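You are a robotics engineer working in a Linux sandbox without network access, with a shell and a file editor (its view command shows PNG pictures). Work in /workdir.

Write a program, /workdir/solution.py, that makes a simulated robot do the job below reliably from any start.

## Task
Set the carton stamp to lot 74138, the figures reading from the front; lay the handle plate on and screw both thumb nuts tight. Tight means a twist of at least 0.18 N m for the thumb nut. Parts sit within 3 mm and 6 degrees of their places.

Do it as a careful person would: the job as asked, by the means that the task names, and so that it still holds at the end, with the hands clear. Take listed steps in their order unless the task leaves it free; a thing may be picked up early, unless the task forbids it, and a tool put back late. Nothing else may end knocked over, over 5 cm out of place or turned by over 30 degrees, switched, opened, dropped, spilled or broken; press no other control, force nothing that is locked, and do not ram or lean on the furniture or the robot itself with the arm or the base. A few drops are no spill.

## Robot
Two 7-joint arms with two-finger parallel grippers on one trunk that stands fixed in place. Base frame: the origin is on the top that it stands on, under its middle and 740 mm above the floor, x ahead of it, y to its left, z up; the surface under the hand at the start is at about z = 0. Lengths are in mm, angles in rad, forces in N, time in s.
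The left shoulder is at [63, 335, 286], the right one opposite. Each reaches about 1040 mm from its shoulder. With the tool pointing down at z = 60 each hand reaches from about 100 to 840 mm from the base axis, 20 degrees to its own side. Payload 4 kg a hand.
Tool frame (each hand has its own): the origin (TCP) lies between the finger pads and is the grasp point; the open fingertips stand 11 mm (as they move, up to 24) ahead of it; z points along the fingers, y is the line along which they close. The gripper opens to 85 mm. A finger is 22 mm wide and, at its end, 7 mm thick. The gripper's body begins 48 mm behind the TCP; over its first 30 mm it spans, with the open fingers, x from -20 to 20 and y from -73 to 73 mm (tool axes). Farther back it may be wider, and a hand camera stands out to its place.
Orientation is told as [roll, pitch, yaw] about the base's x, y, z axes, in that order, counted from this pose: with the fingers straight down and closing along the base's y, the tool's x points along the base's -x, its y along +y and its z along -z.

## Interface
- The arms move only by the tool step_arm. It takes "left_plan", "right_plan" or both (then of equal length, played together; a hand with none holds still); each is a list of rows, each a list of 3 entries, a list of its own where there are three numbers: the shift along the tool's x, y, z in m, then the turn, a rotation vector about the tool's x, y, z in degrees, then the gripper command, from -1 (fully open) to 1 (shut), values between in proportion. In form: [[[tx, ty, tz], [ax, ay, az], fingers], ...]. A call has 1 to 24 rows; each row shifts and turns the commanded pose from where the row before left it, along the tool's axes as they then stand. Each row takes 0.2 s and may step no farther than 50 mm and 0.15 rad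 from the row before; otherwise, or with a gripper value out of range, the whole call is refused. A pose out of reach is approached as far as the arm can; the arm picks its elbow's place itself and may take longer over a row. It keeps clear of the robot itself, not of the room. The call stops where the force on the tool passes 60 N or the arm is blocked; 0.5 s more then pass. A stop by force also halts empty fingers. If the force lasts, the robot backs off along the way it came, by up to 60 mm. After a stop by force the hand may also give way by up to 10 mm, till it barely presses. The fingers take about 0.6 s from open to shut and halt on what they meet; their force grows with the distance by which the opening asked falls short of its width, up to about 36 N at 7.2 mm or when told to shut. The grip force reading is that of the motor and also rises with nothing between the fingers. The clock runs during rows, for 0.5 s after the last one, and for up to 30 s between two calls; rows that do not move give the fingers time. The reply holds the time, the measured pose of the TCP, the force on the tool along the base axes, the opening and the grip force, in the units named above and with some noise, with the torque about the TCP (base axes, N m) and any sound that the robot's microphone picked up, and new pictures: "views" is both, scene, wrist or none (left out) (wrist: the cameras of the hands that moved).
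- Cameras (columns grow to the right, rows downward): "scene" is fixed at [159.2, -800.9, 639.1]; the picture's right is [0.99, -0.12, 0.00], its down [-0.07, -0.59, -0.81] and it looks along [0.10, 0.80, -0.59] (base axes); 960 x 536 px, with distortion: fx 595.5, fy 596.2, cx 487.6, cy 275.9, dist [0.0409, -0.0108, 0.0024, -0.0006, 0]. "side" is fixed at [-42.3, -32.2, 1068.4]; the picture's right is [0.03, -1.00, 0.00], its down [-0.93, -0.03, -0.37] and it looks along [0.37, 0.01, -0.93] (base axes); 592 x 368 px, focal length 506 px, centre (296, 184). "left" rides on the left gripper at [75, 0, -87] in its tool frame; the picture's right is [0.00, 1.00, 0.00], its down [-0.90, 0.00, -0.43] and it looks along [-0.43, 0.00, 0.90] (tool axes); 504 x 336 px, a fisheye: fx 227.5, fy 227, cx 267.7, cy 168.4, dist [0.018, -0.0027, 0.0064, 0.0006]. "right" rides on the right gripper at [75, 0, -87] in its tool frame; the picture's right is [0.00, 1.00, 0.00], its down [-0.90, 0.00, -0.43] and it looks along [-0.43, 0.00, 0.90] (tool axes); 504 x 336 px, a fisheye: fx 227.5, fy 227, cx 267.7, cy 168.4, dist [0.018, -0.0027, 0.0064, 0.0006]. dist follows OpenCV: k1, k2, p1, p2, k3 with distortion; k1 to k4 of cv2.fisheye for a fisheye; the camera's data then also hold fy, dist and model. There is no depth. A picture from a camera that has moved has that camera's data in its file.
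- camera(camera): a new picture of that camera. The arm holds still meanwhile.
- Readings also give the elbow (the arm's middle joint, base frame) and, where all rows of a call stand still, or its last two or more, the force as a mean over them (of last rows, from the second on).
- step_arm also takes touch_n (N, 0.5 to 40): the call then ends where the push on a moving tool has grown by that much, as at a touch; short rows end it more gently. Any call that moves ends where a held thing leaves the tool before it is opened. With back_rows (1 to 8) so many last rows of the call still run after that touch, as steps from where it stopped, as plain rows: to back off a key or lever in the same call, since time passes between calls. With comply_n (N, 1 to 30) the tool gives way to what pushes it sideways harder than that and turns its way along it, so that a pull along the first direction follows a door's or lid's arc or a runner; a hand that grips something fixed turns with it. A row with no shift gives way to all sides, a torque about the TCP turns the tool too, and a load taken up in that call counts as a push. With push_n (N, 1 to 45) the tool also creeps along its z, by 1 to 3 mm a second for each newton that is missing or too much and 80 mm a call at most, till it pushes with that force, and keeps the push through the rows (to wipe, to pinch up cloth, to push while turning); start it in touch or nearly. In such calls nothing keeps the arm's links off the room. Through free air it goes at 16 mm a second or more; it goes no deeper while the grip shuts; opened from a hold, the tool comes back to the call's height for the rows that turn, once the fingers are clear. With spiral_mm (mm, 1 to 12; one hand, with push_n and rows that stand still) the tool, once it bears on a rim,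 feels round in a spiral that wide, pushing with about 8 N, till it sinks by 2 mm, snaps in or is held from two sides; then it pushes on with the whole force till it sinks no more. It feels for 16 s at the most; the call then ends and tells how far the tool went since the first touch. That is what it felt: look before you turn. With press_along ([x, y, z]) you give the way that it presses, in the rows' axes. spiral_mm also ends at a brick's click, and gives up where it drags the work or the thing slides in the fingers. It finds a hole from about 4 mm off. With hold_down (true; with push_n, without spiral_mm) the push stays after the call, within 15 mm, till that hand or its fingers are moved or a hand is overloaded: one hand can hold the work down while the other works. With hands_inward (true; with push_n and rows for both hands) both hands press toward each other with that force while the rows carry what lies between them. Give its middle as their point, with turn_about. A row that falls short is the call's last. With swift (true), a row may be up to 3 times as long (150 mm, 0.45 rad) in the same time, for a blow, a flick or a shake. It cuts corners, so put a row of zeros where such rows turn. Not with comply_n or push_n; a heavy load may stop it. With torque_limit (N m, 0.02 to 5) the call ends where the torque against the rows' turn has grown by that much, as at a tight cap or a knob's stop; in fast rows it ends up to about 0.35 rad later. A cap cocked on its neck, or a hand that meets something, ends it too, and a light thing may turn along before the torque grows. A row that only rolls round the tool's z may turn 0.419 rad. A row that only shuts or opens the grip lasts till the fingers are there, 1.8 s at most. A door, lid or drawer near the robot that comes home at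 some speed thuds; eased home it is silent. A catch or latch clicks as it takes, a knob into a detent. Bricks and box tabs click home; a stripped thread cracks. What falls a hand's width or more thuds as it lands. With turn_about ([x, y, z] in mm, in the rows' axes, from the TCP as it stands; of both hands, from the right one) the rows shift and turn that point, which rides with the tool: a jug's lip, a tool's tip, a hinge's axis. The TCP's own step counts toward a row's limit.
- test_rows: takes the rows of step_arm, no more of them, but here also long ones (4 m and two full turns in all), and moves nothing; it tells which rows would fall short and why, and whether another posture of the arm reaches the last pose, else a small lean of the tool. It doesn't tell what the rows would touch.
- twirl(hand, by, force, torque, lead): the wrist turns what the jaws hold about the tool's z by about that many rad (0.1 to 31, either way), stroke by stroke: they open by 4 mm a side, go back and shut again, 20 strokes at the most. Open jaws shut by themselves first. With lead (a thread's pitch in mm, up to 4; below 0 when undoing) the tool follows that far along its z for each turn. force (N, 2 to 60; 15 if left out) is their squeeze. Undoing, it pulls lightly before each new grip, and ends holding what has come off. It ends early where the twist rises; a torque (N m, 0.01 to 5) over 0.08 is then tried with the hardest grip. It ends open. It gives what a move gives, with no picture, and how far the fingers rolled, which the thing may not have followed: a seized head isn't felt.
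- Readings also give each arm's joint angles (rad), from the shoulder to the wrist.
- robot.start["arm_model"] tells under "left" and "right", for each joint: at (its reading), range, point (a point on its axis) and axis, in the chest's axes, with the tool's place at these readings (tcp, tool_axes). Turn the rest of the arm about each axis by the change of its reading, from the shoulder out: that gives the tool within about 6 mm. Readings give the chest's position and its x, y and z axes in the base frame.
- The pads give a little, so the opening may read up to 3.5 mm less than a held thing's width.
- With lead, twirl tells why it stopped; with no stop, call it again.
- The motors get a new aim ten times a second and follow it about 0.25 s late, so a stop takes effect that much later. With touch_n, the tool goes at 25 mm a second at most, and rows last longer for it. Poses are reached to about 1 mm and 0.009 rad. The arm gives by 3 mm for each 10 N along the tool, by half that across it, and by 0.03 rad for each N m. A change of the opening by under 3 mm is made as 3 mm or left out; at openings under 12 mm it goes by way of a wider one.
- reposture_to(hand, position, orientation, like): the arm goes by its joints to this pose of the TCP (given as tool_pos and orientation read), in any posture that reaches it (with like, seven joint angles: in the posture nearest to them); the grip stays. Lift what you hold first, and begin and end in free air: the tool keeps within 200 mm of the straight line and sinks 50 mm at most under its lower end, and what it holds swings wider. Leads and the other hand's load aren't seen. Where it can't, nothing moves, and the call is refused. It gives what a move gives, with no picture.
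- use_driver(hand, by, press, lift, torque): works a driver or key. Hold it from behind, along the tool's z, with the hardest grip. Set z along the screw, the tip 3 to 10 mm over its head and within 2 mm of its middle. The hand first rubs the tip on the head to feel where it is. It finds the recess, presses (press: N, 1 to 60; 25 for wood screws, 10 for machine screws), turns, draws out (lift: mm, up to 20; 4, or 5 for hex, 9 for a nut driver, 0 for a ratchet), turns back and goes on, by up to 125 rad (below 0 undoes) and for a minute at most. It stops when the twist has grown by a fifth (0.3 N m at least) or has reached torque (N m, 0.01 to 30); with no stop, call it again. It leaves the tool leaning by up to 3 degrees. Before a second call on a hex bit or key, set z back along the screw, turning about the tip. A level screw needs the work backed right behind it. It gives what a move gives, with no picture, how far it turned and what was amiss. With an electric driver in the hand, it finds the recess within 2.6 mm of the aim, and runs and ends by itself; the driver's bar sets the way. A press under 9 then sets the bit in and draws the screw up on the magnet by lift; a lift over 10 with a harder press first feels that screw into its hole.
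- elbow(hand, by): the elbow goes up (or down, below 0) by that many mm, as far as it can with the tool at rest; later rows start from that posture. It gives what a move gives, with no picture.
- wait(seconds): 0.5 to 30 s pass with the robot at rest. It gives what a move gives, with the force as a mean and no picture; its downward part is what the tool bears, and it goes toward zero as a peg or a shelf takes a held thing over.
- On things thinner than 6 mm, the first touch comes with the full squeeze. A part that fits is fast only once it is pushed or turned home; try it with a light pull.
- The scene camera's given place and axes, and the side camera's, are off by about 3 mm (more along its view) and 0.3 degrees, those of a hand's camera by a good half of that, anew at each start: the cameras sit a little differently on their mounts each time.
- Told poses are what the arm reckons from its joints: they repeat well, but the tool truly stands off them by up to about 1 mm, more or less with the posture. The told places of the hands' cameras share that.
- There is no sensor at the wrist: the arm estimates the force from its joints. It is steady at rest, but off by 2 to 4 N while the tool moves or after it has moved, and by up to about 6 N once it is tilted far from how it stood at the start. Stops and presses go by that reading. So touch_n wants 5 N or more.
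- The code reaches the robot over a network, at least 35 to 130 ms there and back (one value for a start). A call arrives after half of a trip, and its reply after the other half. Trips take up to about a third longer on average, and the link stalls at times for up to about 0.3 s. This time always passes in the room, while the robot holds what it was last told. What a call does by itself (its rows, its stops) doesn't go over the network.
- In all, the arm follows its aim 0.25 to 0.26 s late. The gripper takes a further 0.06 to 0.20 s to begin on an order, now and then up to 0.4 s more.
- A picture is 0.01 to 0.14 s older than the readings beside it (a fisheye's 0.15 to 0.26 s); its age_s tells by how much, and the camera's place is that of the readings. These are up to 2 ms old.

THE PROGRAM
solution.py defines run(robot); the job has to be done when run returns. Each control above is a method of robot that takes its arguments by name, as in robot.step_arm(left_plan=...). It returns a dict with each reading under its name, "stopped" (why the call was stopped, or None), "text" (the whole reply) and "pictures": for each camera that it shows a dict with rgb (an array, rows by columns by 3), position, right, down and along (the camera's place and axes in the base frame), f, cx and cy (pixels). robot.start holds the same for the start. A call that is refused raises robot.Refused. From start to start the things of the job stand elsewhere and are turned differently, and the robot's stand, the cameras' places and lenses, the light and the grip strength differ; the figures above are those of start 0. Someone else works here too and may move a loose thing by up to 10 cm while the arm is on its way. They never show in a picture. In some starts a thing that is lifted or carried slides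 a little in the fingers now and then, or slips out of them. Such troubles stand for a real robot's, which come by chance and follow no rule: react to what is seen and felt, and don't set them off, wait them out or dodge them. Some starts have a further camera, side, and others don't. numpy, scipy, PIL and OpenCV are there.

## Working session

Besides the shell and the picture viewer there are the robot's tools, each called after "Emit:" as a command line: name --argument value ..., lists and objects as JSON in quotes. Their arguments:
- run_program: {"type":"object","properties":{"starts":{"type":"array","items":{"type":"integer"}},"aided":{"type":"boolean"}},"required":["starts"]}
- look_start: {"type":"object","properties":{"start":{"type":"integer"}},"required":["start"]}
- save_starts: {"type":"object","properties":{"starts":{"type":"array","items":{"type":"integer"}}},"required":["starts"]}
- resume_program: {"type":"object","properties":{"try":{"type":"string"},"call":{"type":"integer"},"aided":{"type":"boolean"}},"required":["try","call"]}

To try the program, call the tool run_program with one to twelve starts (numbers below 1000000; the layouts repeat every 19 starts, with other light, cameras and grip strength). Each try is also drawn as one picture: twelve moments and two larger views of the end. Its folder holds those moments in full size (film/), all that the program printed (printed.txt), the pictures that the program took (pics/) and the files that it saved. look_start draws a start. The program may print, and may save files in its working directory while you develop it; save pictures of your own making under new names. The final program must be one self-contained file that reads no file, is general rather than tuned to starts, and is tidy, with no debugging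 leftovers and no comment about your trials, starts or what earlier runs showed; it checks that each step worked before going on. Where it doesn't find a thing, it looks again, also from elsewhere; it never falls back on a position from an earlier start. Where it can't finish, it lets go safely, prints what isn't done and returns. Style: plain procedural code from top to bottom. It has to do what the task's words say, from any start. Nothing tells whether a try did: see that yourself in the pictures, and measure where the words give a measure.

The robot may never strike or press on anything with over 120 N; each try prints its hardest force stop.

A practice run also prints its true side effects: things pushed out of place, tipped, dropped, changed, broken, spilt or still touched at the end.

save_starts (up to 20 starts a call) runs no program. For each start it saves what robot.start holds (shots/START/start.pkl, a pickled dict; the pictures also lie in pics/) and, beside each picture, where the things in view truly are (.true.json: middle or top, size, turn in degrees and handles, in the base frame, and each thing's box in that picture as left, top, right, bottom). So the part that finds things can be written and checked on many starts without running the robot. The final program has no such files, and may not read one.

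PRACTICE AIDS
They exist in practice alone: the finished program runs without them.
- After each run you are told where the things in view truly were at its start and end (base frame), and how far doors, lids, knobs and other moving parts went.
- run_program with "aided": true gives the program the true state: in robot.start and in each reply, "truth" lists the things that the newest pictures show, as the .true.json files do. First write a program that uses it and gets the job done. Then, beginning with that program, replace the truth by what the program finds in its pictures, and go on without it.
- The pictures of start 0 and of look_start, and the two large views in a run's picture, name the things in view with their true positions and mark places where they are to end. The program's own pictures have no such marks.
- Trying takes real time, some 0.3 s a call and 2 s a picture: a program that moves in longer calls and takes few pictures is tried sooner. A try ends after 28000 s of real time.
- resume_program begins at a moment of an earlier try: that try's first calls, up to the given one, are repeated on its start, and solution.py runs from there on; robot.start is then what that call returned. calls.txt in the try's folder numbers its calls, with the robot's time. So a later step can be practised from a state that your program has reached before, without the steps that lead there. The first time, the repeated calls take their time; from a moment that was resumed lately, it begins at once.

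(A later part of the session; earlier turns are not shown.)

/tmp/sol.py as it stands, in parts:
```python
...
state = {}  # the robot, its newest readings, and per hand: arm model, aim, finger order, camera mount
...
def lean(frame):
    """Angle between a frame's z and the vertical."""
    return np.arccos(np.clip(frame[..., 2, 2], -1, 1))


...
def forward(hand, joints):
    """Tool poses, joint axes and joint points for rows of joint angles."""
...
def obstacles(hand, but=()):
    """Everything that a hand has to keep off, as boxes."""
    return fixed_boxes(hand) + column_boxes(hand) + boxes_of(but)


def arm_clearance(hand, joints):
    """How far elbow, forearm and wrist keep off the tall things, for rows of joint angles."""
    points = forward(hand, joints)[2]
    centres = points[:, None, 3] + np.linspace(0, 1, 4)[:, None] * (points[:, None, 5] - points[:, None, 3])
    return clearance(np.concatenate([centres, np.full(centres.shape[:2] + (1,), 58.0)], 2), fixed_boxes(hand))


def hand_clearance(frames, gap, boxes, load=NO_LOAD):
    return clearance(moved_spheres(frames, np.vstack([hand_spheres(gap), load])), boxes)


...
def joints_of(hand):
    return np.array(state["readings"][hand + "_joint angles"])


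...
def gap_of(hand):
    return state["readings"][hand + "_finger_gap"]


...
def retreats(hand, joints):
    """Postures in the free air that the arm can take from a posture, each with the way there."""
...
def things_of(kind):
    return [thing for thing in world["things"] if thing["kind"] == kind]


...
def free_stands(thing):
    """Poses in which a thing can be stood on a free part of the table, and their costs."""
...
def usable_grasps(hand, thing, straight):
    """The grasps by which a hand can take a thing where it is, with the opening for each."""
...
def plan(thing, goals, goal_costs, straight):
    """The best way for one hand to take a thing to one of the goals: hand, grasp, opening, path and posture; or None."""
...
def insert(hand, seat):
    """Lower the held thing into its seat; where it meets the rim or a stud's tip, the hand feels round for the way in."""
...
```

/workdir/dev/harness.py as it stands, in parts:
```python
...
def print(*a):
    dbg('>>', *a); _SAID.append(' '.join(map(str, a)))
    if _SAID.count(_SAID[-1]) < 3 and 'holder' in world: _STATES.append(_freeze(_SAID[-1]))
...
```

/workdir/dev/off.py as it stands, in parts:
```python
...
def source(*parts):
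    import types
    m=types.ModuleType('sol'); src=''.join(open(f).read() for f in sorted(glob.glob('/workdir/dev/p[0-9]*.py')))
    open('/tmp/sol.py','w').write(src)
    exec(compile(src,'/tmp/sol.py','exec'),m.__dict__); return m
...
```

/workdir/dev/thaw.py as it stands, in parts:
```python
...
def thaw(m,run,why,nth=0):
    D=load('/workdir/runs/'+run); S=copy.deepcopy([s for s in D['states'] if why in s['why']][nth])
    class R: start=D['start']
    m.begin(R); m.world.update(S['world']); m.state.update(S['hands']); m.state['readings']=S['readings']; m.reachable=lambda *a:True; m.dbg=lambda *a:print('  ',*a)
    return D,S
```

```bash
cd /workdir; cat dev/p3_shapes.py; cat dev/thaw.py; cat /tmp/t14.py; cat /tmp/t17.py
```

```text
# ---------------------------------------------------------------- shapes, and fitting them to pictures

def cuboid(width, depth, bottom, top, x=0.0, y=0.0):
    return np.array(list(itertools.product((x - width / 2, x + width / 2), (y - depth / 2, y + depth / 2), (bottom, top))))


def ring(diameter, z, x=0.0, y=0.0, sides=24):
    angles = np.arange(sides) * 2 * np.pi / sides
    return np.column_stack([x + diameter / 2 * np.cos(angles), y + diameter / 2 * np.sin(angles), np.full(sides, z)])


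def lathe(*profile, x=0.0, y=0.0):
    """The corners of a round body, from its (diameter, z) pairs."""
    return np.vstack([ring(diameter, z, x, y) for diameter, z in profile])


def oblong(width, depth, z, x=0.0, y=0.0):
    return cuboid(width, depth, z, z, x, y)[[0, 4, 6, 2]]


def along_edge(a, b, normals, spacing):
    """Rows of point, direction, the two face normals and length, for pieces of an edge."""
    count = max(1, round(np.linalg.norm(b - a) / spacing))
    return [np.r_[a + (b - a) * (i + 0.5) / count, unit(b - a), normals[0], normals[1], np.linalg.norm(b - a) / count]
            for i in range(count)]


def make_shape(parts, outlines=(), spacing=3.0, outline_paint=None):
    """A shape from convex parts (corners, paint) and flat outlines drawn on it, counter-clockwise from outside."""
    edges, patches, paints, planes = [], [], [], []
    for corners, paint in parts:
        hull = ConvexHull(corners)
        normals = hull.equations[:, :3]
        planes.append(np.unique(hull.equations.round(5), axis=0).astype(np.float32))
        for i, (triangle, neighbours) in enumerate(zip(hull.simplices, hull.neighbors)):
            for k, j in enumerate(neighbours):
                if i < j and normals[i] @ normals[j] < 0.9999:
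                    edges += along_edge(*corners[np.delete(triangle, k)], normals[[i, j]], spacing)
        triangles = corners[hull.simplices]
        sides = triangles[:, 1:] - triangles[:, :1]
        areas = np.linalg.norm(np.cross(sides[:, 0], sides[:, 1]), axis=1) / 2
        order = np.lexsort(normals.round(3).T)
        count = int(areas.sum() / (1.6 * spacing) ** 2) + 12
        which = order[np.searchsorted(np.cumsum(areas[order]), (np.arange(count) + 0.5) * areas.sum() / count)]
        shares = np.outer(np.arange(count) + 0.5, [0.7548777, 0.5698403]) % 1
        shares = np.where(shares.sum(1, keepdims=True) > 1, 1 - shares, shares)
        points = triangles[which, 0] + np.einsum("ns,nsi->ni", shares, sides[which])
        patches.append(np.column_stack([points, normals[which], np.full(count, areas.sum() / count)]))
        paints += [paint] * count
    for corners in outlines:
        normal = unit(np.cross(corners[1] - corners[0], corners[2] - corners[1]))
        for a, b in zip(corners, np.roll(corners, -1, 0)):
            edges += along_edge(a, b, (normal, normal), spacing)
            if outline_paint:
                patches.append(np.r_[(a + corners.mean(0)) / 2, normal, 25])
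                paints.append(outline_paint)
    edges, patches = np.array(edges), np.vstack(patches)
    bare = ~inside(planes, patches[:, :3] + 0.3 * patches[:, 3:6])
    edges = edges[~inside(planes, edges[:, :3] + 0.1 * (edges[:, 6:9] + edges[:, 9:12]))]
    return dict(edges=edges, patches=patches[bare], paints=np.array(paints)[bare], planes=planes,
                corners=[corners for corners, _ in parts])


def inside(planes, points):
    return np.any([(points @ part[:, :3].T + part[:, 3]).max(-1) < 0 for part in planes], 0)


def shows(shape, edges, eye):
    """Whether each piece of edge is an outline or a crease, and not hidden by the shape, for an eye (or each of many) in its frame."""
    ways = (edges[:, :3] - eye).astype(np.float32)
    one, two = -(unit(ways) * edges[:, 6:9]).sum(-1), -(unit(ways) * edges[:, 9:12]).sum(-1)
    sharp = (edges[:, 6:9] * edges[:, 9:12]).sum(1)
    sharp = (sharp < 0.6) | (sharp > 0.9999)
    shown = ((one * two < 0) | (sharp & (np.minimum(one, two) > 0.15))) & (np.maximum(one, two) > 0.15 * sharp)
    ways, eyes = ways[shown], np.broadcast_to(eye, ways.shape)[shown].astype(np.float32)
    hidden = np.zeros(len(ways), bool)
    for part in shape["planes"]:
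        speed = part[:, :3] @ ways.T + 1e-9
        crossing = -(part[:, :3] @ eyes.T + part[:, 3:] + 0.2) / speed
        enter, leave = np.where(speed < 0, crossing, -np.inf).max(0), np.where(speed > 0, crossing, np.inf).min(0)
        hidden |= (enter < leave) & (enter < 1) & (leave > 0)
    shown[shown] = ~hidden
    return shown


def sample(image, pixels):
    flat = pixels.reshape(len(pixels), -1, 2).astype(np.float32)
    return cv2.remap(image, flat, None, cv2.INTER_LINEAR).reshape(pixels.shape[:-1] + image.shape[2:])


def seen_edges(shape, frame, view, screens):
    """The pieces of edge that a view shows of the shape in that pose."""
    eye = view["camera"][:3, 3]
    edges = shape["edges"][shows(shape, shape["edges"], spot(inverse(frame), eye))]
    points = carry(frame, edges[:, :3])
    return edges[~blocked(eye, points, screens) & (sample(view["open"], project(view, points)) > 0.99)] if len(edges) else edges


def edge_offsets(shape, frame, view, reach, screens=()):
    """For each visible piece of edge: its point, its normal in the picture, how far off the picture's edge lies, and its strength."""
    edges = seen_edges(shape, frame, view, screens)
    if not len(edges):
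        return edges, edges[:, :3], edges[:, :2], edges[:, 0], edges[:, 0]
    points = carry(frame, edges[:, :3])
    pixels = project(view, points)
    along = project(view, points + edges[:, 3:6] @ frame[:3, :3].T * 0.1) - pixels
    length = np.linalg.norm(along, axis=1) * 10 * edges[:, 12]
    along = unit(along)
    across = along[:, ::-1] * [-1, 1]
    steps = np.arange(-reach - 1, reach + 1.1, 0.5)
    grid = pixels[:, None, None] + steps[:, None, None] * across[:, None, None] + np.array([[-1], [0], [1]]) * along[:, None, None]
    printed = edges[:, 2, None, None] > shape.get("print_above", np.inf)
    profile = np.where(printed, sample(view["unprinted"], grid).mean(2), sample(view["smooth"], grid).mean(2))
    slopes = np.linalg.norm(profile[:, 2:] - profile[:, :-2], axis=2)
    peaks = (slopes[:, 1:-1] >= slopes[:, 2:]) & (slopes[:, 1:-1] >= slopes[:, :-2])
    contrast = slopes[:, 1:-1] / (profile[:, 2:-2].mean(2) + 25)
    strength = peaks * contrast ** 2 / (contrast ** 2 + 0.08 ** 2)
    best = (strength * np.exp(-(steps[2:-2] / reach) ** 2 / 1.5)).argmax(1)
    before, peak, after = (slopes[np.arange(len(best)), best + i] for i in range(3))
    offsets = steps[2:-2][best] + np.clip(0.25 * (after - before) / (2 * peak - before - after + 1e-6), -0.25, 0.25)
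    return edges, points, across, offsets, strength[np.arange(len(best)), best] * np.minimum(length, 6)


def motion_rates(view, points, across, frame):
    """How fast the points cross their edges in the picture as the frame shifts along and turns about its own axes."""
    pixels = project(view, points)
    rates = np.column_stack([((project(view, points + 0.01 * axis) - pixels) * across).sum(1) * 100 for axis in frame[:3, :3].T])
    return np.hstack([rates, np.cross(carry(inverse(frame), points), rates)])


def align(shape, frame, views, reaches=(4, 3, 2, 2, 1.5, 1.5), slack=(30, 30, 30, 1, 1, 1), screens=(), axes=np.eye(3)):
    """Fit a shape's edges to the pictures; slack tells how far it may be off along and about the given axes.

    Returns the pose and the share of the edges' length that is found in the pictures."""
    first, basis = frame, np.kron(np.eye(2), axes.T @ frame[:3, :3])
    stiffness = basis.T / np.square(slack) @ basis
    for reach in reaches:
        away = inverse(first) @ frame
        matrix, pull = stiffness, -stiffness @ np.r_[away[:3, 3], rotvec(away[:3, :3])]
        found = total = 0
        for view in views:
            edges, points, across, offsets, strength = edge_offsets(shape, frame, view, reach, screens)
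            weights = 0.1 * strength / (1 + (3 * offsets / reach) ** 2)
            rates = motion_rates(view, points, across, frame)
            matrix, pull = matrix + rates.T * weights @ rates, pull + rates.T @ (weights * offsets)
            found += (strength * np.exp(-offsets ** 2)).sum()
            scale = view["focal"][0] / np.linalg.norm(np.vstack([frame[:3, 3], points]) - view["camera"][:3, 3], axis=1)
            total += max(np.minimum(edges[:, 12] * scale[1:], 6).sum(), 90 * scale[0])
        step = np.linalg.solve(matrix, pull)
        frame = frame @ pose(rot(step[3:]), step[:3])
    return frame, found / total


def calibrate(hand, views):
    """Find how the camera really sits on its hand from where it sees the open finger pads."""
    outline, edges = np.array([(9.6, 50.1, 1), (9.6, 50.1, 8.8), (9.6, 42.1, 8.8), (-9.6, 42.1, 8.8), (-9.6, 42.1, -21)]), []
    for line in (outline, outline * [1, -1, 1]):
        for a, b in zip(line, line[1:]):
            edges += along_edge(a, b, (-Z, -Z), 1.5)
    pads = dict(edges=np.array(edges), planes=[])
    own = [dict(view, camera=NOMINAL_MOUNT, open=np.ones_like(view["open"])) for view in views]
    fits = [align(pads, shift(*guess), own, (5, 4, 3, 2, 1.5, 1.5), (5, 5, 5, 1e-4, 1e-4, 1e-4))
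            for guess in itertools.product((-3, 0, 3), repeat=3)]
    state[hand]["mount"] = inverse(max(fits, key=lambda fit: fit[1])[0]) @ NOMINAL_MOUNT
    for view in views:
        view["camera"] = view["tool"] @ state[hand]["mount"]


def paint_score(shape, frames, views):
    """For many poses of a shape, how well the pictures show its paints where its faces would be."""
    patches, channel = shape["patches"], np.array([PAINTS.index(paint) for paint in shape["paints"]])
    points = carry(frames, patches[:, :3]).astype(np.float32)
    normals = (patches[:, 3:6] @ np.swapaxes(frames[:, :3, :3], 1, 2)).astype(np.float32)
    doubt = 0.25 + 0.75 * normals[..., 2].clip(0)  # upright faces take on the table's colour
    total = 0
    for view in views:
        facing = np.einsum("hpi,hpi->hp", unit(view["camera"][:3, 3].astype(np.float32) - points), normals).clip(0)
        height, width = view["open"].shape
        column, row = np.moveaxis(project(view, points).round().astype(int).clip(0, (width - 1, height - 1)), 2, 0)
        match = view["paints"][row, column, channel]
        total = total + (facing * np.where(match < 0, 1.4 * doubt * match, match)) @ patches[:, 6]
    return total / len(views) / (patches[:, 6].sum() / 4)


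def lowest(shape, frames):
    return (frames[..., 2, :3] @ np.vstack(shape["corners"]).T).min(-1) + frames[..., 2, 3]


def outline_score(shape, frames, views):
    """For many poses of a shape, the share of its visible edges at which the pictures change in colour."""
    edges, total = shape["edges"][::len(shape["edges"]) // 90 + 1], 0
    points, onward = carry(frames, edges[:, :3]), carry(frames, edges[:, :3] + 0.1 * edges[:, 3:6])
    for view in views:
        shown = shows(shape, edges, spot(inverse(frames), view["camera"][:3, 3])[:, None]) * edges[:, 12]
        pixels = project(view, points)
        across = unit(project(view, onward) - pixels)[..., ::-1] * [-1.5, 1.5]
        one, two = sample(view["smooth"], pixels + across), sample(view["smooth"], pixels - across)
        contrast = np.linalg.norm(one - two, axis=2) / ((one + two).mean(2) / 2 + 25)
        shown *= sample(view["open"], pixels)
        total = total + (shown * contrast ** 2 / (contrast ** 2 + 0.25 ** 2)).sum(1) / np.maximum(shown.sum(1), 30)
    return total / len(views)


def search(shape, frames, views, step, turn):
    """From many guesses, climb to the two distinct poses that suit the pictures' paints and edges best."""
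    random = np.random.default_rng(0)
    frames = frames[np.argsort(-paint_score(shape, frames, views))[:200]]
    scores = paint_score(shape, frames, views) + 2 * outline_score(shape, frames, views)
    for keep, scale in ((50, 1), (36, 1), (26, 0.8), (18, 0.6), (14, 0.5), (10, 0.4), (8, 0.3), (8, 0.2)):
        best = np.argsort(-scores)[:keep]
        frames, scores = frames[best], scores[best]
        trials = np.repeat(frames, 8, 0)
        trials[:, :3, 3] += random.normal(size=(len(trials), 3)) * step * scale
        trials[:, :3, :3] = rot(random.normal(size=(len(trials), 3)) * turn * scale) @ trials[:, :3, :3]
        trials[:, 2, 3] -= np.minimum(lowest(shape, trials) + 1, 0)
        tried = (paint_score(shape, trials, views) + 2 * outline_score(shape, trials, views)).reshape(-1, 8)
        better = np.flatnonzero(tried.max(1) > scores)
        frames[better], scores[better] = trials[8 * better + tried[better].argmax(1)], tried[better].max(1)
    frames = frames[np.argsort(-scores)]
    distinct = (apart(frames, frames[0])[0] > step) | (frames[:, :3, 2] @ frames[0, :3, 2] < 0.97)
    return [frames[0], *frames[distinct][:1]]


import sys; sys.path.insert(0,'/workdir/dev')
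from off import *
import copy, itertools
def thaw(m,run,why,nth=0):
    D=load('/workdir/runs/'+run); S=copy.deepcopy([s for s in D['states'] if why in s['why']][nth])
    class R: start=D['start']
    m.begin(R); m.world.update(S['world']); m.state.update(S['hands']); m.state['readings']=S['readings']; m.reachable=lambda *a:True; m.dbg=lambda *a:print('  ',*a)
    return D,S
import sys; sys.path.insert(0,'dev')
from off import *
m=source(); L=load(sys.argv[1]); c=np.array(eval(sys.argv[2]),float); half=float(sys.argv[3]); far=float(sys.argv[4]); ims=[];lab=[]
for i,e in enumerate(L['log']):
    v=e['view']; d=np.linalg.norm(v['camera'][:3,3]-c); uv=m.project(v,c)
    if d<far and 20<uv[0]<490 and 10<uv[1]<300 and (len(sys.argv)<6 or eval(sys.argv[5])):
        ims.append(255*(crop(m,v,c,half)[0]/255.)**.8); lab.append(f"{i}:{e['call']} {d:.0f}")
sheet(ims[:24],'v1.png',6,lab)
import sys; sys.path.insert(0,'dev')
from thaw import *
m=source(); D,S=thaw(m,'012_start6','step',0)
t=dict(kind='type',frame=m.shift(463,148,15),score=1,views=[],figure=None,tries=0); m.world['things'].append(t)
V=[m.painted(mkview(m,e)) for e in D['log'][13:25]]
print([m.shows_well(v,m.middle(t),'type',[t]) for v in V])
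for n in (6,7,8,12):
    m.world['views']=V[:n]; vs=m.close_views(t); t['frame']=m.shift(463,148,15); print(len(vs),m.agree_on(t,vs,0.3),t['frame'][:3,3],np.degrees(m.heading(t['frame'][:3,2])))
m.state['readings']=S['readings']
st,c=m.free_stands(t)
for sel in (m.lean(st)<.1,m.lean(st)>.1):
    ch=m.plan(t,st[sel],c[sel],False); print(ch and {k:ch[k] for k in ('cost','hand','width','opening')})
```

```bash
cd /workdir; cat > /tmp/t18.py <<'E'
import sys; sys.path.insert(0,'dev')
from thaw import *
np.set_printoptions(precision=2,suppress=True,linewidth=170)
m=source(); D,S=thaw(m,sys.argv[1],'no way to another',int(sys.argv[2]))
p=np.array(eval(sys.argv[3]))
t=min(m.things_of('type'),key=lambda t:np.linalg.norm(t['frame'][:2,3]-p)); print(t['frame'], t['tries']); t['tries']=0
for h in m.HANDS:
    print(h, m.joints_of(h), m.state[h]['arm']['points'][0], [len(x) for x in m.usable_grasps(h,t,False)][:1])
st,c=m.free_stands(t)
print(np.unique(st[:,:2,3],axis=0).tolist())
for sel in (m.lean(st)<.1,m.lean(st)>.1):
    ch=m.plan(t,st[sel],c[sel],False); print(ch and {k:ch[k] for k in ('cost','hand','width','opening','joints')})
    if not ch: continue
    h=ch['hand']; j=ch['joints']; print(ch['path'][0])
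    here=m.forward(h,j)[0][0]
    print('hand clear',m.hand_clearance(here[None],ch['opening'],m.obstacles(h)),'full',m.hand_clearance(here[None],85,m.obstacles(h)),'arm',m.arm_clearance(h,j[None]), 'gap now', m.gap_of(h))
    R=m.retreats(h,j); print('retreats',len(R), len(m.retreats(h,m.joints_of(h))))
    for q,w in R: 
        tl=m.forward(h,q)[0]; print(q,tl[0,:3,3],m.hand_clearance(tl,85,m.obstacles(h)),m.arm_clearance(h,q[None]))
E
python /tmp/t18.py 013_start12 1 "(180,406)"; python /tmp/t18.py 013_start7 1 "(208,243)"
```

```text
[[ -1.    -0.    -0.04 179.78]
 [ -0.04  -0.     1.   406.63]
 [ -0.     1.     0.    12.82]
 [  0.     0.     0.     1.  ]] 2
left [-0.02 -0.25 -0.01  0.9  -0.03  1.2  -1.99] [ 59.9 330.  157.6] [24]
right [ 0.4   0.57 -0.77  2.15  0.66  0.67 -1.1 ] [  59.9 -330.   157.6] [16]
[[140.0, -160.0], [300.0, -480.0], [360.0, -480.0], [400.0, -440.0], [400.0, -380.0], [400.0, -320.0], [400.0, -260.0], [460.0, -460.0], [460.0, -400.0], [460.0, -340.0], [460.0, -280.0], [500.0, -240.0], [520.0, -480.0], [520.0, -420.0], [520.0, -360.0], [520.0, -300.0]]
None
{'cost': np.float64(12.219198995683232), 'hand': 'right', 'width': np.float64(19.3), 'opening': np.float64(39.3), 'joints': array([ 1.26,  1.13, -0.38,  0.78,  0.34,  1.02,  0.08])}
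[[ -0.04   1.    -0.01 179.56]
 [  0.97   0.04   0.26 411.61]
 [  0.26   0.    -0.97  83.79]
 [  0.     0.     0.     1.  ]]
hand clear [11.75] full [7.4] arm [21.57] gap now 39.1
retreats 0 5
[[  0.     0.29  -0.96 208.11]
 [  0.    -0.96  -0.29 242.93]
 [ -1.    -0.    -0.     9.66]
 [  0.     0.     0.     1.  ]] 2
left [-0.03 -0.25 -0.01  0.9  -0.02  1.2  -2.  ] [ 59.87 330.02 157.6 ] [33]
right [ 0.74  0.59  0.13  1.36 -0.08  1.2   0.45] [  60.13 -329.98  157.6 ] [103]
[[140.0, 140.0], [180.0, -180.0], [180.0, 180.0], [200.0, 240.0], [220.0, -140.0], [220.0, -80.0], [220.0, -20.0], [220.0, 40.0], [220.0, 100.0], [220.0, 300.0], [280.0, 480.0], [340.0, 480.0], [400.0, 480.0], [460.0, 440.0], [480.0, 380.0], [520.0, 420.0]]
{'cost': np.float64(8.19224096767312), 'hand': 'right', 'width': np.float64(25.7), 'opening': np.float64(45.7), 'joints': array([ 1.59,  0.81, -0.02,  1.57,  0.79,  0.78,  1.25])}
[[ -0.83  -0.29   0.48 187.79]
 [ -0.26   0.96   0.15 236.66]
 [ -0.5    0.    -0.87  78.15]
 [  0.     0.     0.     1.  ]]
hand clear [3.84] full [3.84] arm [16.04] gap now 46.4
retreats 1 5
[ 1.55  0.68 -0.09  1.49  0.71  0.96  1.41] [187.79 236.66 170.  ] [-3.18] [30.]
{'cost': np.float64(4.2454400512469945), 'hand': 'right', 'width': np.float64(25.7), 'opening': np.float64(45.7), 'joints': array([ 1.32,  0.87, -0.03,  1.27,  0.02,  1.01, -1.05])}
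[[  0.96   0.29   0.   197.98]
 [  0.29  -0.96   0.   239.81]
 [  0.    -0.    -1.    81.01]
 [  0.     0.     0.     1.  ]]
hand clear [30.] full [30.] arm [30.] gap now 46.4
retreats 5 5
[ 1.32  0.77 -0.03  1.16  0.02  1.21 -1.05] [197.98 239.81 170.  ] [30.] [30.]
[ 1.32  0.71 -0.03  0.98  0.02  1.46 -1.04] [197.98 239.8  260.  ] [30.] [30.]
[ 1.2   0.58 -0.04  1.42  0.02  1.15 -0.94] [233.49 155.1  200.  ] [30.] [30.]
[ 1.06  0.38 -0.03  1.54  0.01  1.22 -0.8 ] [268.99  70.4  260.  ] [30.] [30.]
[ 0.74  0.13  0.06  1.65 -0.01  1.37 -0.38] [340.   -99.   329.99] [30.] [30.]
```

```bash
cd /workdir; cat dev/mock.py; cat dev/mkworlds.py; cat dev/off.py
```

```text
"""kinematic mock of the robot with true perception: tests planning and job logic only"""
import sys,time,copy,traceback; sys.path.insert(0,'/workdir/dev')
from off import *
from scipy.spatial.transform import Rotation
WORLDS={}
for i in (0,1): WORLDS.update(pickle.load(open(f'/workdir/dev/worlds{i}.pkl','rb')))
class Refused(Exception): pass
class Mock:
    Refused=Refused
    def __init__(s,m,W,things):
        s.m=m; s.W=W; s.start=dict(W['start']); s.start['pictures']={h:None for h in m.HANDS}
        s.q={h:np.array(s.start[h+'_joint angles']) for h in m.HANDS}; s.gap={h:85.3 for h in m.HANDS}; s.t=0; s.things=things; s.held={}; s.n=dict(swing=0,snap=0,step=0); s.min=99; s.notes=[]
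    def tool(s,h): return s.m.forward(h,s.q[h])[0][0]
    def reply(s,stopped=None,text=''):
        r=dict(stopped=stopped,text=text,time=s.t,pictures={h:None for h in s.m.HANDS})
        for h in s.m.HANDS:
            T=s.tool(h); r[h+'_tool_pos']=T[:3,3].tolist(); r[h+'_orientation']=Rotation.from_matrix(T[:3,:3]@s.m.DOWN).as_euler('xyz').tolist()
            r[h+'_joint angles']=s.q[h].tolist(); r[h+'_finger_gap']=s.gap[h]; r[h+'_contact_force']=[0,0,0]
        return r
    def walk(s,h,rows,do):
        m=s.m; q=s.q[h].copy(); T=s.tool(h); lo,hi=m.state[h]['arm']['range'].T
        for sh,tu,g in rows:
            if do and (np.linalg.norm(sh)>0.0501 or np.linalg.norm(tu)>np.degrees(0.15)): raise Refused('row')
            G=T@m.pose(m.rot(np.radians(tu)),np.array(sh)*1000)
            for P in m.glide(T,G,1+int(np.linalg.norm(sh)/0.05+np.linalg.norm(tu)/8)): q=np.clip(m.converge(h,q[None],P[None],4)[0],lo,hi)
            T=G; d,a=m.apart(m.forward(h,q)[0][0],T)
            if d>2 or a>0.02:
                if do: s.q[h]=q; s.notes.append('SHORT')
                return False
            if do:
                s.q[h]=q; s.t+=0.2; s.grip(h,g); s.check(h)
        return True
    def check(s,h):
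        m=s.m; T=s.tool(h)
        if h in s.held: s.held[h][0]['frame']=T@s.held[h][1]
        B=s.W['world']['tall']+s.W['world']['low']+m.stand_boxes()+m.arm_boxes(m.OTHER[h],s.q[m.OTHER[h]])+[b for t in s.things if not(h in s.held and t is s.held[h][0]) and not t.get('done') for b in m.thing_boxes(t)]
        c=m.hand_clearance(T[None],s.gap[h],B)[0]
        if c<-0.5: s.notes.append(f'HIT{c:.1f}@{T[:3,3].round()}')
    def grip(s,h,g):
        m=s.m; want=42.5*(1-g); T=s.tool(h)
        if h in s.held:
            if want>s.gap[h]+1:
                t=s.held.pop(h)[0]; s.gap[h]=want; p=m.carry(m.inverse(s.W['world']['holder']),t['frame'][None,:3,3])[0]
                if abs(p[0])<85 and abs(p[1])<3:
                    t['frame'][2,3]=dict(type=26.5,plate=78,nut=68.7)[t['kind']]; t['done']=True
            return
        if want<s.gap[h]:
            for t in s.things:
                if np.linalg.norm(t['frame'][:3,3]-T[:3,3])>70: continue
                P=m.carry(m.inverse(T)@t['frame'],np.vstack([m.SHAPES[t['kind']]['edges'][:,:3],m.SHAPES[t['kind']]['patches'][:,:3]]))
                P=P[(np.abs(P[:,0])<11)&(P[:,2]<m.fingertip(25))&(P[:,2]>-15)&(np.abs(P[:,1])<s.gap[h]/2+1)]
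                if len(P)>3:
                    w=np.ptp(P[:,1])
                    if want<w: s.gap[h]=w; s.held[h]=(t,m.inverse(T)@t['frame']); return
        s.gap[h]=want
    def step_arm(s,left_plan=None,right_plan=None,**o):
        h='left' if left_plan else 'right'; s.n['step']+=1; s.t+=0.6
        assert len(left_plan or right_plan)<=24
        return s.reply(None if s.walk(h,left_plan or right_plan,True) else 'short')
    def test_rows(s,left_plan=None,right_plan=None):
        h='left' if left_plan else 'right'
        return s.reply(text='ok' if s.walk(h,left_plan or right_plan,False) else 'fall short')
    def reposture_to(s,hand,position,orientation,like):
        s.t+=1+np.abs(s.q[hand]-like).max()/0.4; s.n['swing']+=1
        for q in np.linspace(s.q[hand],like,20): s.q[hand]=q; s.check(hand)
        return s.reply()
    def wait(s,seconds): s.t+=seconds; return s.reply()
    def camera(s,camera): s.n['snap']+=1; return s.reply()
    def twirl(s,hand,by,**k):
        t=min([t for t in s.things if t['kind']=='nut'],key=lambda t:np.linalg.norm(t['frame'][:3,3]-s.tool(hand)[:3,3]))
        a=min(by,(t['frame'][2,3]-61.2)/1.25*2*np.pi); t['frame'][2,3]-=a*1.25/2/np.pi; s.t+=10+4*abs(a); s.gap[hand]=39
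        return dict(s.reply(stopped='the twist at the wrist rose to the torque asked for' if a<by else None),**{'fingers rolled':a})
def rig(m,W,things,verbose):
    R=Mock(m,W,things); m.dbg=(lambda *a:print('  ',*a)) if verbose else (lambda *a:None); m.print=lambda *a:(R.notes.append(' '.join(map(str,a))),m.dbg('>>',*a))
    m.view_of=lambda hand,p,tool,gap:dict(hand=hand,tool=tool,gap=gap,camera=tool@m.NOMINAL_MOUNT)
    m.painted=lambda v:v; m.table_colour=lambda p:0; m.calibrate=lambda *a:None
    m.map_furniture=lambda v:m.world.update(copy.deepcopy(W['world']))
    def near(kind,p): return min([t for t in things if t['kind']==kind],key=lambda t:np.linalg.norm(m.middle(t)-p))
    m.sightings=lambda kind,views,count,near=None:[dict(kind=kind,frame=t['frame'].copy(),score=1,views=[],figure=None,tries=0) for t in things if t['kind']==kind and not m.is_taken(m.middle(t))][:count]
    m.locate=lambda kind,p,views,but=(),g=():(near(kind,p)['frame'].copy(),.6)
    m.refit=lambda kind,g,views,but=():(near(kind,m.middle(dict(kind=kind,frame=g[0])))['frame'].copy() if kind!='nut' else m.pose(g[0][:3,:3],near(kind,g[0][:3,3])['frame'][:3,3]),.6)
    m.bears_out=lambda v,t,F,least:np.linalg.norm(m.middle(near(t['kind'],m.middle(t)))-m.middle(t))<9
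    def showing(views,p,but=()):
        o=[]
        for v in views:
            l=m.spot(m.inverse(v['camera']),p)
            if abs(l[0])<1.2*l[2] and -.75*l[2]<l[1]<.35*l[2]: o.append(v)
        return o
    m.showing=showing; m.shows_well=lambda v,p,kind,but=():np.linalg.norm(v['camera'][:3,3]-p)<m.LOOK_DISTANCE[kind]+65 and bool(showing([v],p))
    m.read_figure=lambda F,v:(near('type',F[:3,3])['figure'] if m.lean(F)<.9 else None,F)
    def align(shape,F,views,*a,**k):
        h=views[0]['hand']
        return (R.held[h][0]['frame'].copy() if h in R.held and shape is m.SHAPES[R.held[h][0]['kind']] else F.copy()),.6
    m.align=align
    return R
def shuffle(m,W,things,rng):
    """move some things to random free places"""
    for t in things:
        if rng.random()<0.5 and (t['kind']!='type' or t['figure'] in m.LOT):
            for _ in range(60):
                F=t['frame'].copy(); F[:2,3]+=rng.uniform(-75,75,2)
                turn=m.levelled(F)[:3,:3] if t['kind']!='type' else m.about([m.X,m.Y][rng.integers(2)],rng.choice([0,1,1,2,3])*np.pi/2)
                if t['kind']=='nut': turn=np.eye(3)
                F[:3,:3]=m.about(m.Z,rng.uniform(0,7))@turn; F[2,3]-=m.lowest(m.SHAPES[t['kind']],F)
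                B=W['world']['tall']+W['world']['low']+m.stand_boxes()+[m.box(np.eye(4),(60,y,50),(110,110,100)) for y in(330,-330)]+[b for u in things if u is not t for b in m.thing_boxes(u)]
                P=m.carry(F,m.SHAPES[t['kind']]['edges'][:,:3])
                if min(m.box_distance(P,*b).min() for b in B)>8 and F[0,3]>110: t['frame']=F; break
if __name__=='__main__':
    verbose='-v' in sys.argv
    for a in [a for a in sys.argv[1:] if a[0]!='-']:
        s,seed=(list(map(int,a.split(':')))+[0])[:2]
        m=source(); W=WORLDS[s]; things=copy.deepcopy(W['things'])
        if seed: shuffle(m,W,things,np.random.default_rng(seed*100+s))
        R=rig(m,W,things,verbose); t0=time.time()
        try: m.run(R); res='ran'
        except m.Trouble as e: res='TROUBLE '+str(e)
        except Exception: res=traceback.format_exc()
        print(a,res,'done',sum(bool(t.get('done')) for t in things),f'sim{R.t:.0f} cpu{time.time()-t0:.0f}',R.n,list(dict.fromkeys(R.notes))[-6:],flush=True)
import sys,time; sys.path.insert(0,'dev')
from off import *
m=source(); m.dbg=lambda *a:None
N=dict(seven='7',four='4',one='1',three='3',eight='8')
out={}
for s in list(DATA)[int(sys.argv[1])::2]:
    L=load(s); es=views_of(m,L); m.map_furniture([e['v'] for e in es[:5]]); W=m.world
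    things=[]
    T=truths(dict(log=L['log'][:5])); seen=set()
    for t,vs in groups(es):
        kind={'f':'type','h':'plate'}.get(t['name'][0],'nut' if 'nut' in t['name'] else None)
        if not kind: continue
        vs=[m.painted(v) for v in vs]
        F,q=m.locate(kind,np.array(t['centre'])+(0,0,10*(kind=='plate')),vs)
        if q<0.3 or np.linalg.norm(F[:3,3]-t['centre'])>4: continue
        fig=None
        if kind=='type': F=m.read_figure(F,vs)[1]; fig=N[t['name'].split()[1]]
        things.append(dict(kind=kind,frame=F,figure=fig)); seen.add((t['name'],tuple(t['centre'])))
    for t in T:
        kind={'f':'type','h':'plate'}.get(t['name'][0],'nut' if 'nut' in t['name'] else None)
        if kind and (t['name'],tuple(t['centre'])) not in seen:
            ax=m.X if t['foot_top_z'][1]>22 or kind!='type' else m.Y
            F=m.pose(m.about(m.Z,np.radians(t['yaw']))@m.about(ax,np.radians(t['tilt'])),t['centre'])
            print(s,'guess',t['name'],t['tilt'])
            things.append(dict(kind=kind,frame=F,figure=N.get(t['name'].split()[1],'0') if kind=='type' else None))
    for p,f in zip([(-75,35,30.4),(75,35,30.4),(-25,-35,30.4)],'025'):
        F=W['rack']@m.shift(*p)
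        if all(np.linalg.norm(F[:3,3]-t['frame'][:3,3])>20 for t in things) and sum(t['kind']=='type' for t in things)<8: things.append(dict(kind='type',frame=F,figure=f))
    out[s]=dict(start=L['start'],world={k:W[k] for k in('holder','rack','tall','low','clutter')},things=things)
pickle.dump(out,open(f'dev/worlds{sys.argv[1]}.pkl','wb'))
import pickle,glob,sys,numpy as np,cv2,os
np.set_printoptions(precision=2,suppress=True,linewidth=170)
def source(*parts):
    import types
    m=types.ModuleType('sol'); src=''.join(open(f).read() for f in sorted(glob.glob('/workdir/dev/p[0-9]*.py')))
    open('/tmp/sol.py','w').write(src)
    exec(compile(src,'/tmp/sol.py','exec'),m.__dict__); return m
DATA={int(d.split('start')[1]):d for d in sorted(glob.glob('/workdir/runs/00[67]_start*'))}
def load(s): return pickle.load(open((DATA[s] if isinstance(s,int) else s)+'/log.pkl','rb'))
def truths(L):
    T={}
    for e in L['log']:
        for t in e['truth'] or []:
            if 'yaw' in t: T.setdefault((t['name'],tuple(t['centre'])),t)
    return list(T.values())
def sheet(ims,out,cols,labels=None):
    H=max(i.shape[0] for i in ims);W=max(i.shape[1] for i in ims);o=[]
    for k,i in enumerate(ims):
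        if i.ndim==2:i=np.dstack([i]*3)
        i=cv2.copyMakeBorder(np.ascontiguousarray(np.clip(i,0,255).astype(np.uint8)),0,H-i.shape[0]+2,0,W-i.shape[1]+2,0)
        if labels: cv2.putText(i,str(labels[k]),(3,13),0,0.45,(0,255,255),1)
        o.append(i)
    while len(o)%cols:o.append(o[0]*0)
    cv2.imwrite(out,np.vstack([np.hstack(o[i:i+cols]) for i in range(0,len(o),cols)])[:,:,::-1])
def crop(m,v,c,half,size=200):
    eye=v['camera'][:3,3];w=m.unit(np.array(c,float)-eye);r=m.unit(np.cross(v['camera'][:3,1],w));d=np.cross(w,r)
    g=(np.arange(size)+.5)/size*2*half-half
    P=np.array(c)+g[None,:,None]*r+g[:,None,None]*d
    uv=m.project(v,P).astype(np.float32)
    def to(Q):
        Q=np.asarray(Q)-eye;Q=Q/(Q@w)[...,None]*np.linalg.norm(np.array(c)-eye)
        return np.stack([Q@r,Q@d],-1)/(2*half)*size+size/2-.5
    return cv2.remap(v['rgb'],uv[...,0],uv[...,1],cv2.INTER_CUBIC),to
class Fake:
    def __init__(s,start): s.start=start
def mkview(m,e):
    v=e['view']; J=e.get('joints')
    if J is None:
        P=m.postures(v['hand'],v['tool'][None])[0]
        J={v['hand']:P[np.abs(P[:2,[2,4]]).sum(1).argmin()],m.OTHER[v['hand']]:np.array(m.REST+[0])}
    for h in J: m.state['readings'][h+'_joint angles']=J[h]
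    return m.painted(m.view_of(v['hand'],dict(rgb=v['rgb'],f=v['focal'][0],fy=v['focal'][1],cx=v['centre'][0],cy=v['centre'][1],dist=v['dist']),v['tool'],v['gap']))
def views_of(m,L,pick=None):
    """rebuild all views (or those picked) with calibrated mounts"""
    m.begin(Fake(dict(L['start'])))
    for h in m.HANDS:
        es=[e for e in L['log'] if e['view']['hand']==h and e['view']['gap']>84][:3]
        if es:
            m.state[h]['table']=m.table_colour([e['view'] for e in es])
            m.calibrate(h,[mkview(m,e) for e in es])
    for i,e in enumerate(L['log']):
        if pick is None or pick(i,e): e['v']=mkview(m,e)
    return [e for e in L['log'] if 'v' in e]
def groups(es):
    G={}
    for e in es:
        if 'about' in e: G.setdefault((e['about']['name'],tuple(e['about']['centre'])),[]).append(e)
    return [(g[0]['about'],[e['v'] for e in g]) for g in G.values()]
def draw(m,shape,F,v,half,size=200,centre=None,gamma=0.75,mark=True):
    im,to=crop(m,v,F[:3,3] if centre is None else centre,half,size); im=np.ascontiguousarray((255*(np.clip(im,0,255)/255.)**gamma).astype(np.uint8))
    e=m.seen_edges(shape,F,v,[])
    if mark:
      for p in to(m.carry(F,e[:,:3])): cv2.circle(im,tuple((p*16).round().astype(int)),8,(0,255,0),-1,cv2.LINE_AA,4)
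    return im
```

```bash
cd /workdir; grep -h "^>>" runs/01[123]_*/debug.txt | sed 's/[0-9.]\+/N/g' | cut -c1-150 | sort | uniq -c | sort -rn; grep -c "no longer" runs/01[123]_*/debug.txt | grep -v ":0"; cat moved.py
```

```text
    507 >> the right arm finds no way to another posture
     57 >> a nut is missing; looking over the table again
     56 >> no camera can be brought to look there
     21 >> a type is missing; looking over the table again
     14 >> The stamp is set to lot N, with both nuts tightN
     13 >> no hand can take the type where it lies
     10 >> the type is no longer where it was
      9 >> the fingers met something on their way down to the type
      8 >> the right hand cannot bring the type where it is wanted
      8 >> the left arm finds no way to another posture
      5 >> the nut did not turn on its stud as it should (None)
      4 >> Not done: screw the thumb nuts on; tighten the thumb nuts
      3 >> the nut is no longer where it was
      3 >> the left arm cannot follow its path
      2 >> the right hand did not get where it was sent (None)
      2 >> the right hand cannot bring the nut where it is wanted
      2 >> the right arm cannot follow its path
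      2 >> the nut did not turn on its stud as it should (it turns too hard, or the strokes slip, at about N N m)
      2 >> the left hand did not get where it was sent (None)
      2 >> Not done: set the types to N; lay the handle plate on; screw the thumb nuts on; tighten the thumb nuts
      1 >> the type does not go into its seat
      1 >> the right hand did not get where it was sent (stopped in row N (right hand): the held thing left the tool; the commanded pose is now the measured o
      1 >> the left hand did not get where it was sent (stopped in row N (left hand): the held thing left the tool; the commanded pose is now the measured one
      1 >> the fingers did not close on the type
      1 >> no hand can take the nut where it lies
runs/012_start18/debug.txt:10
runs/012_start4/debug.txt:3
import pickle,numpy as np,sys
L=pickle.load(open(f'/workdir/runs/{sys.argv[1]}/log.pkl','rb'))['log']
last={}
for i,e in enumerate(L):
    for t in e['truth'] or []:
        if 'yaw' in t and (len(sys.argv)<3 or any(w in t['name'] for w in sys.argv[2:])):
            k=t['name']; c=np.array(t['centre'])
            if k!='thumb nut' and 'soap' not in k and k in last and np.linalg.norm(c-last[k])>3: print(i,e['call'],e['time'],k,last[k],c,t['yaw'])
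            last[k]=c
```

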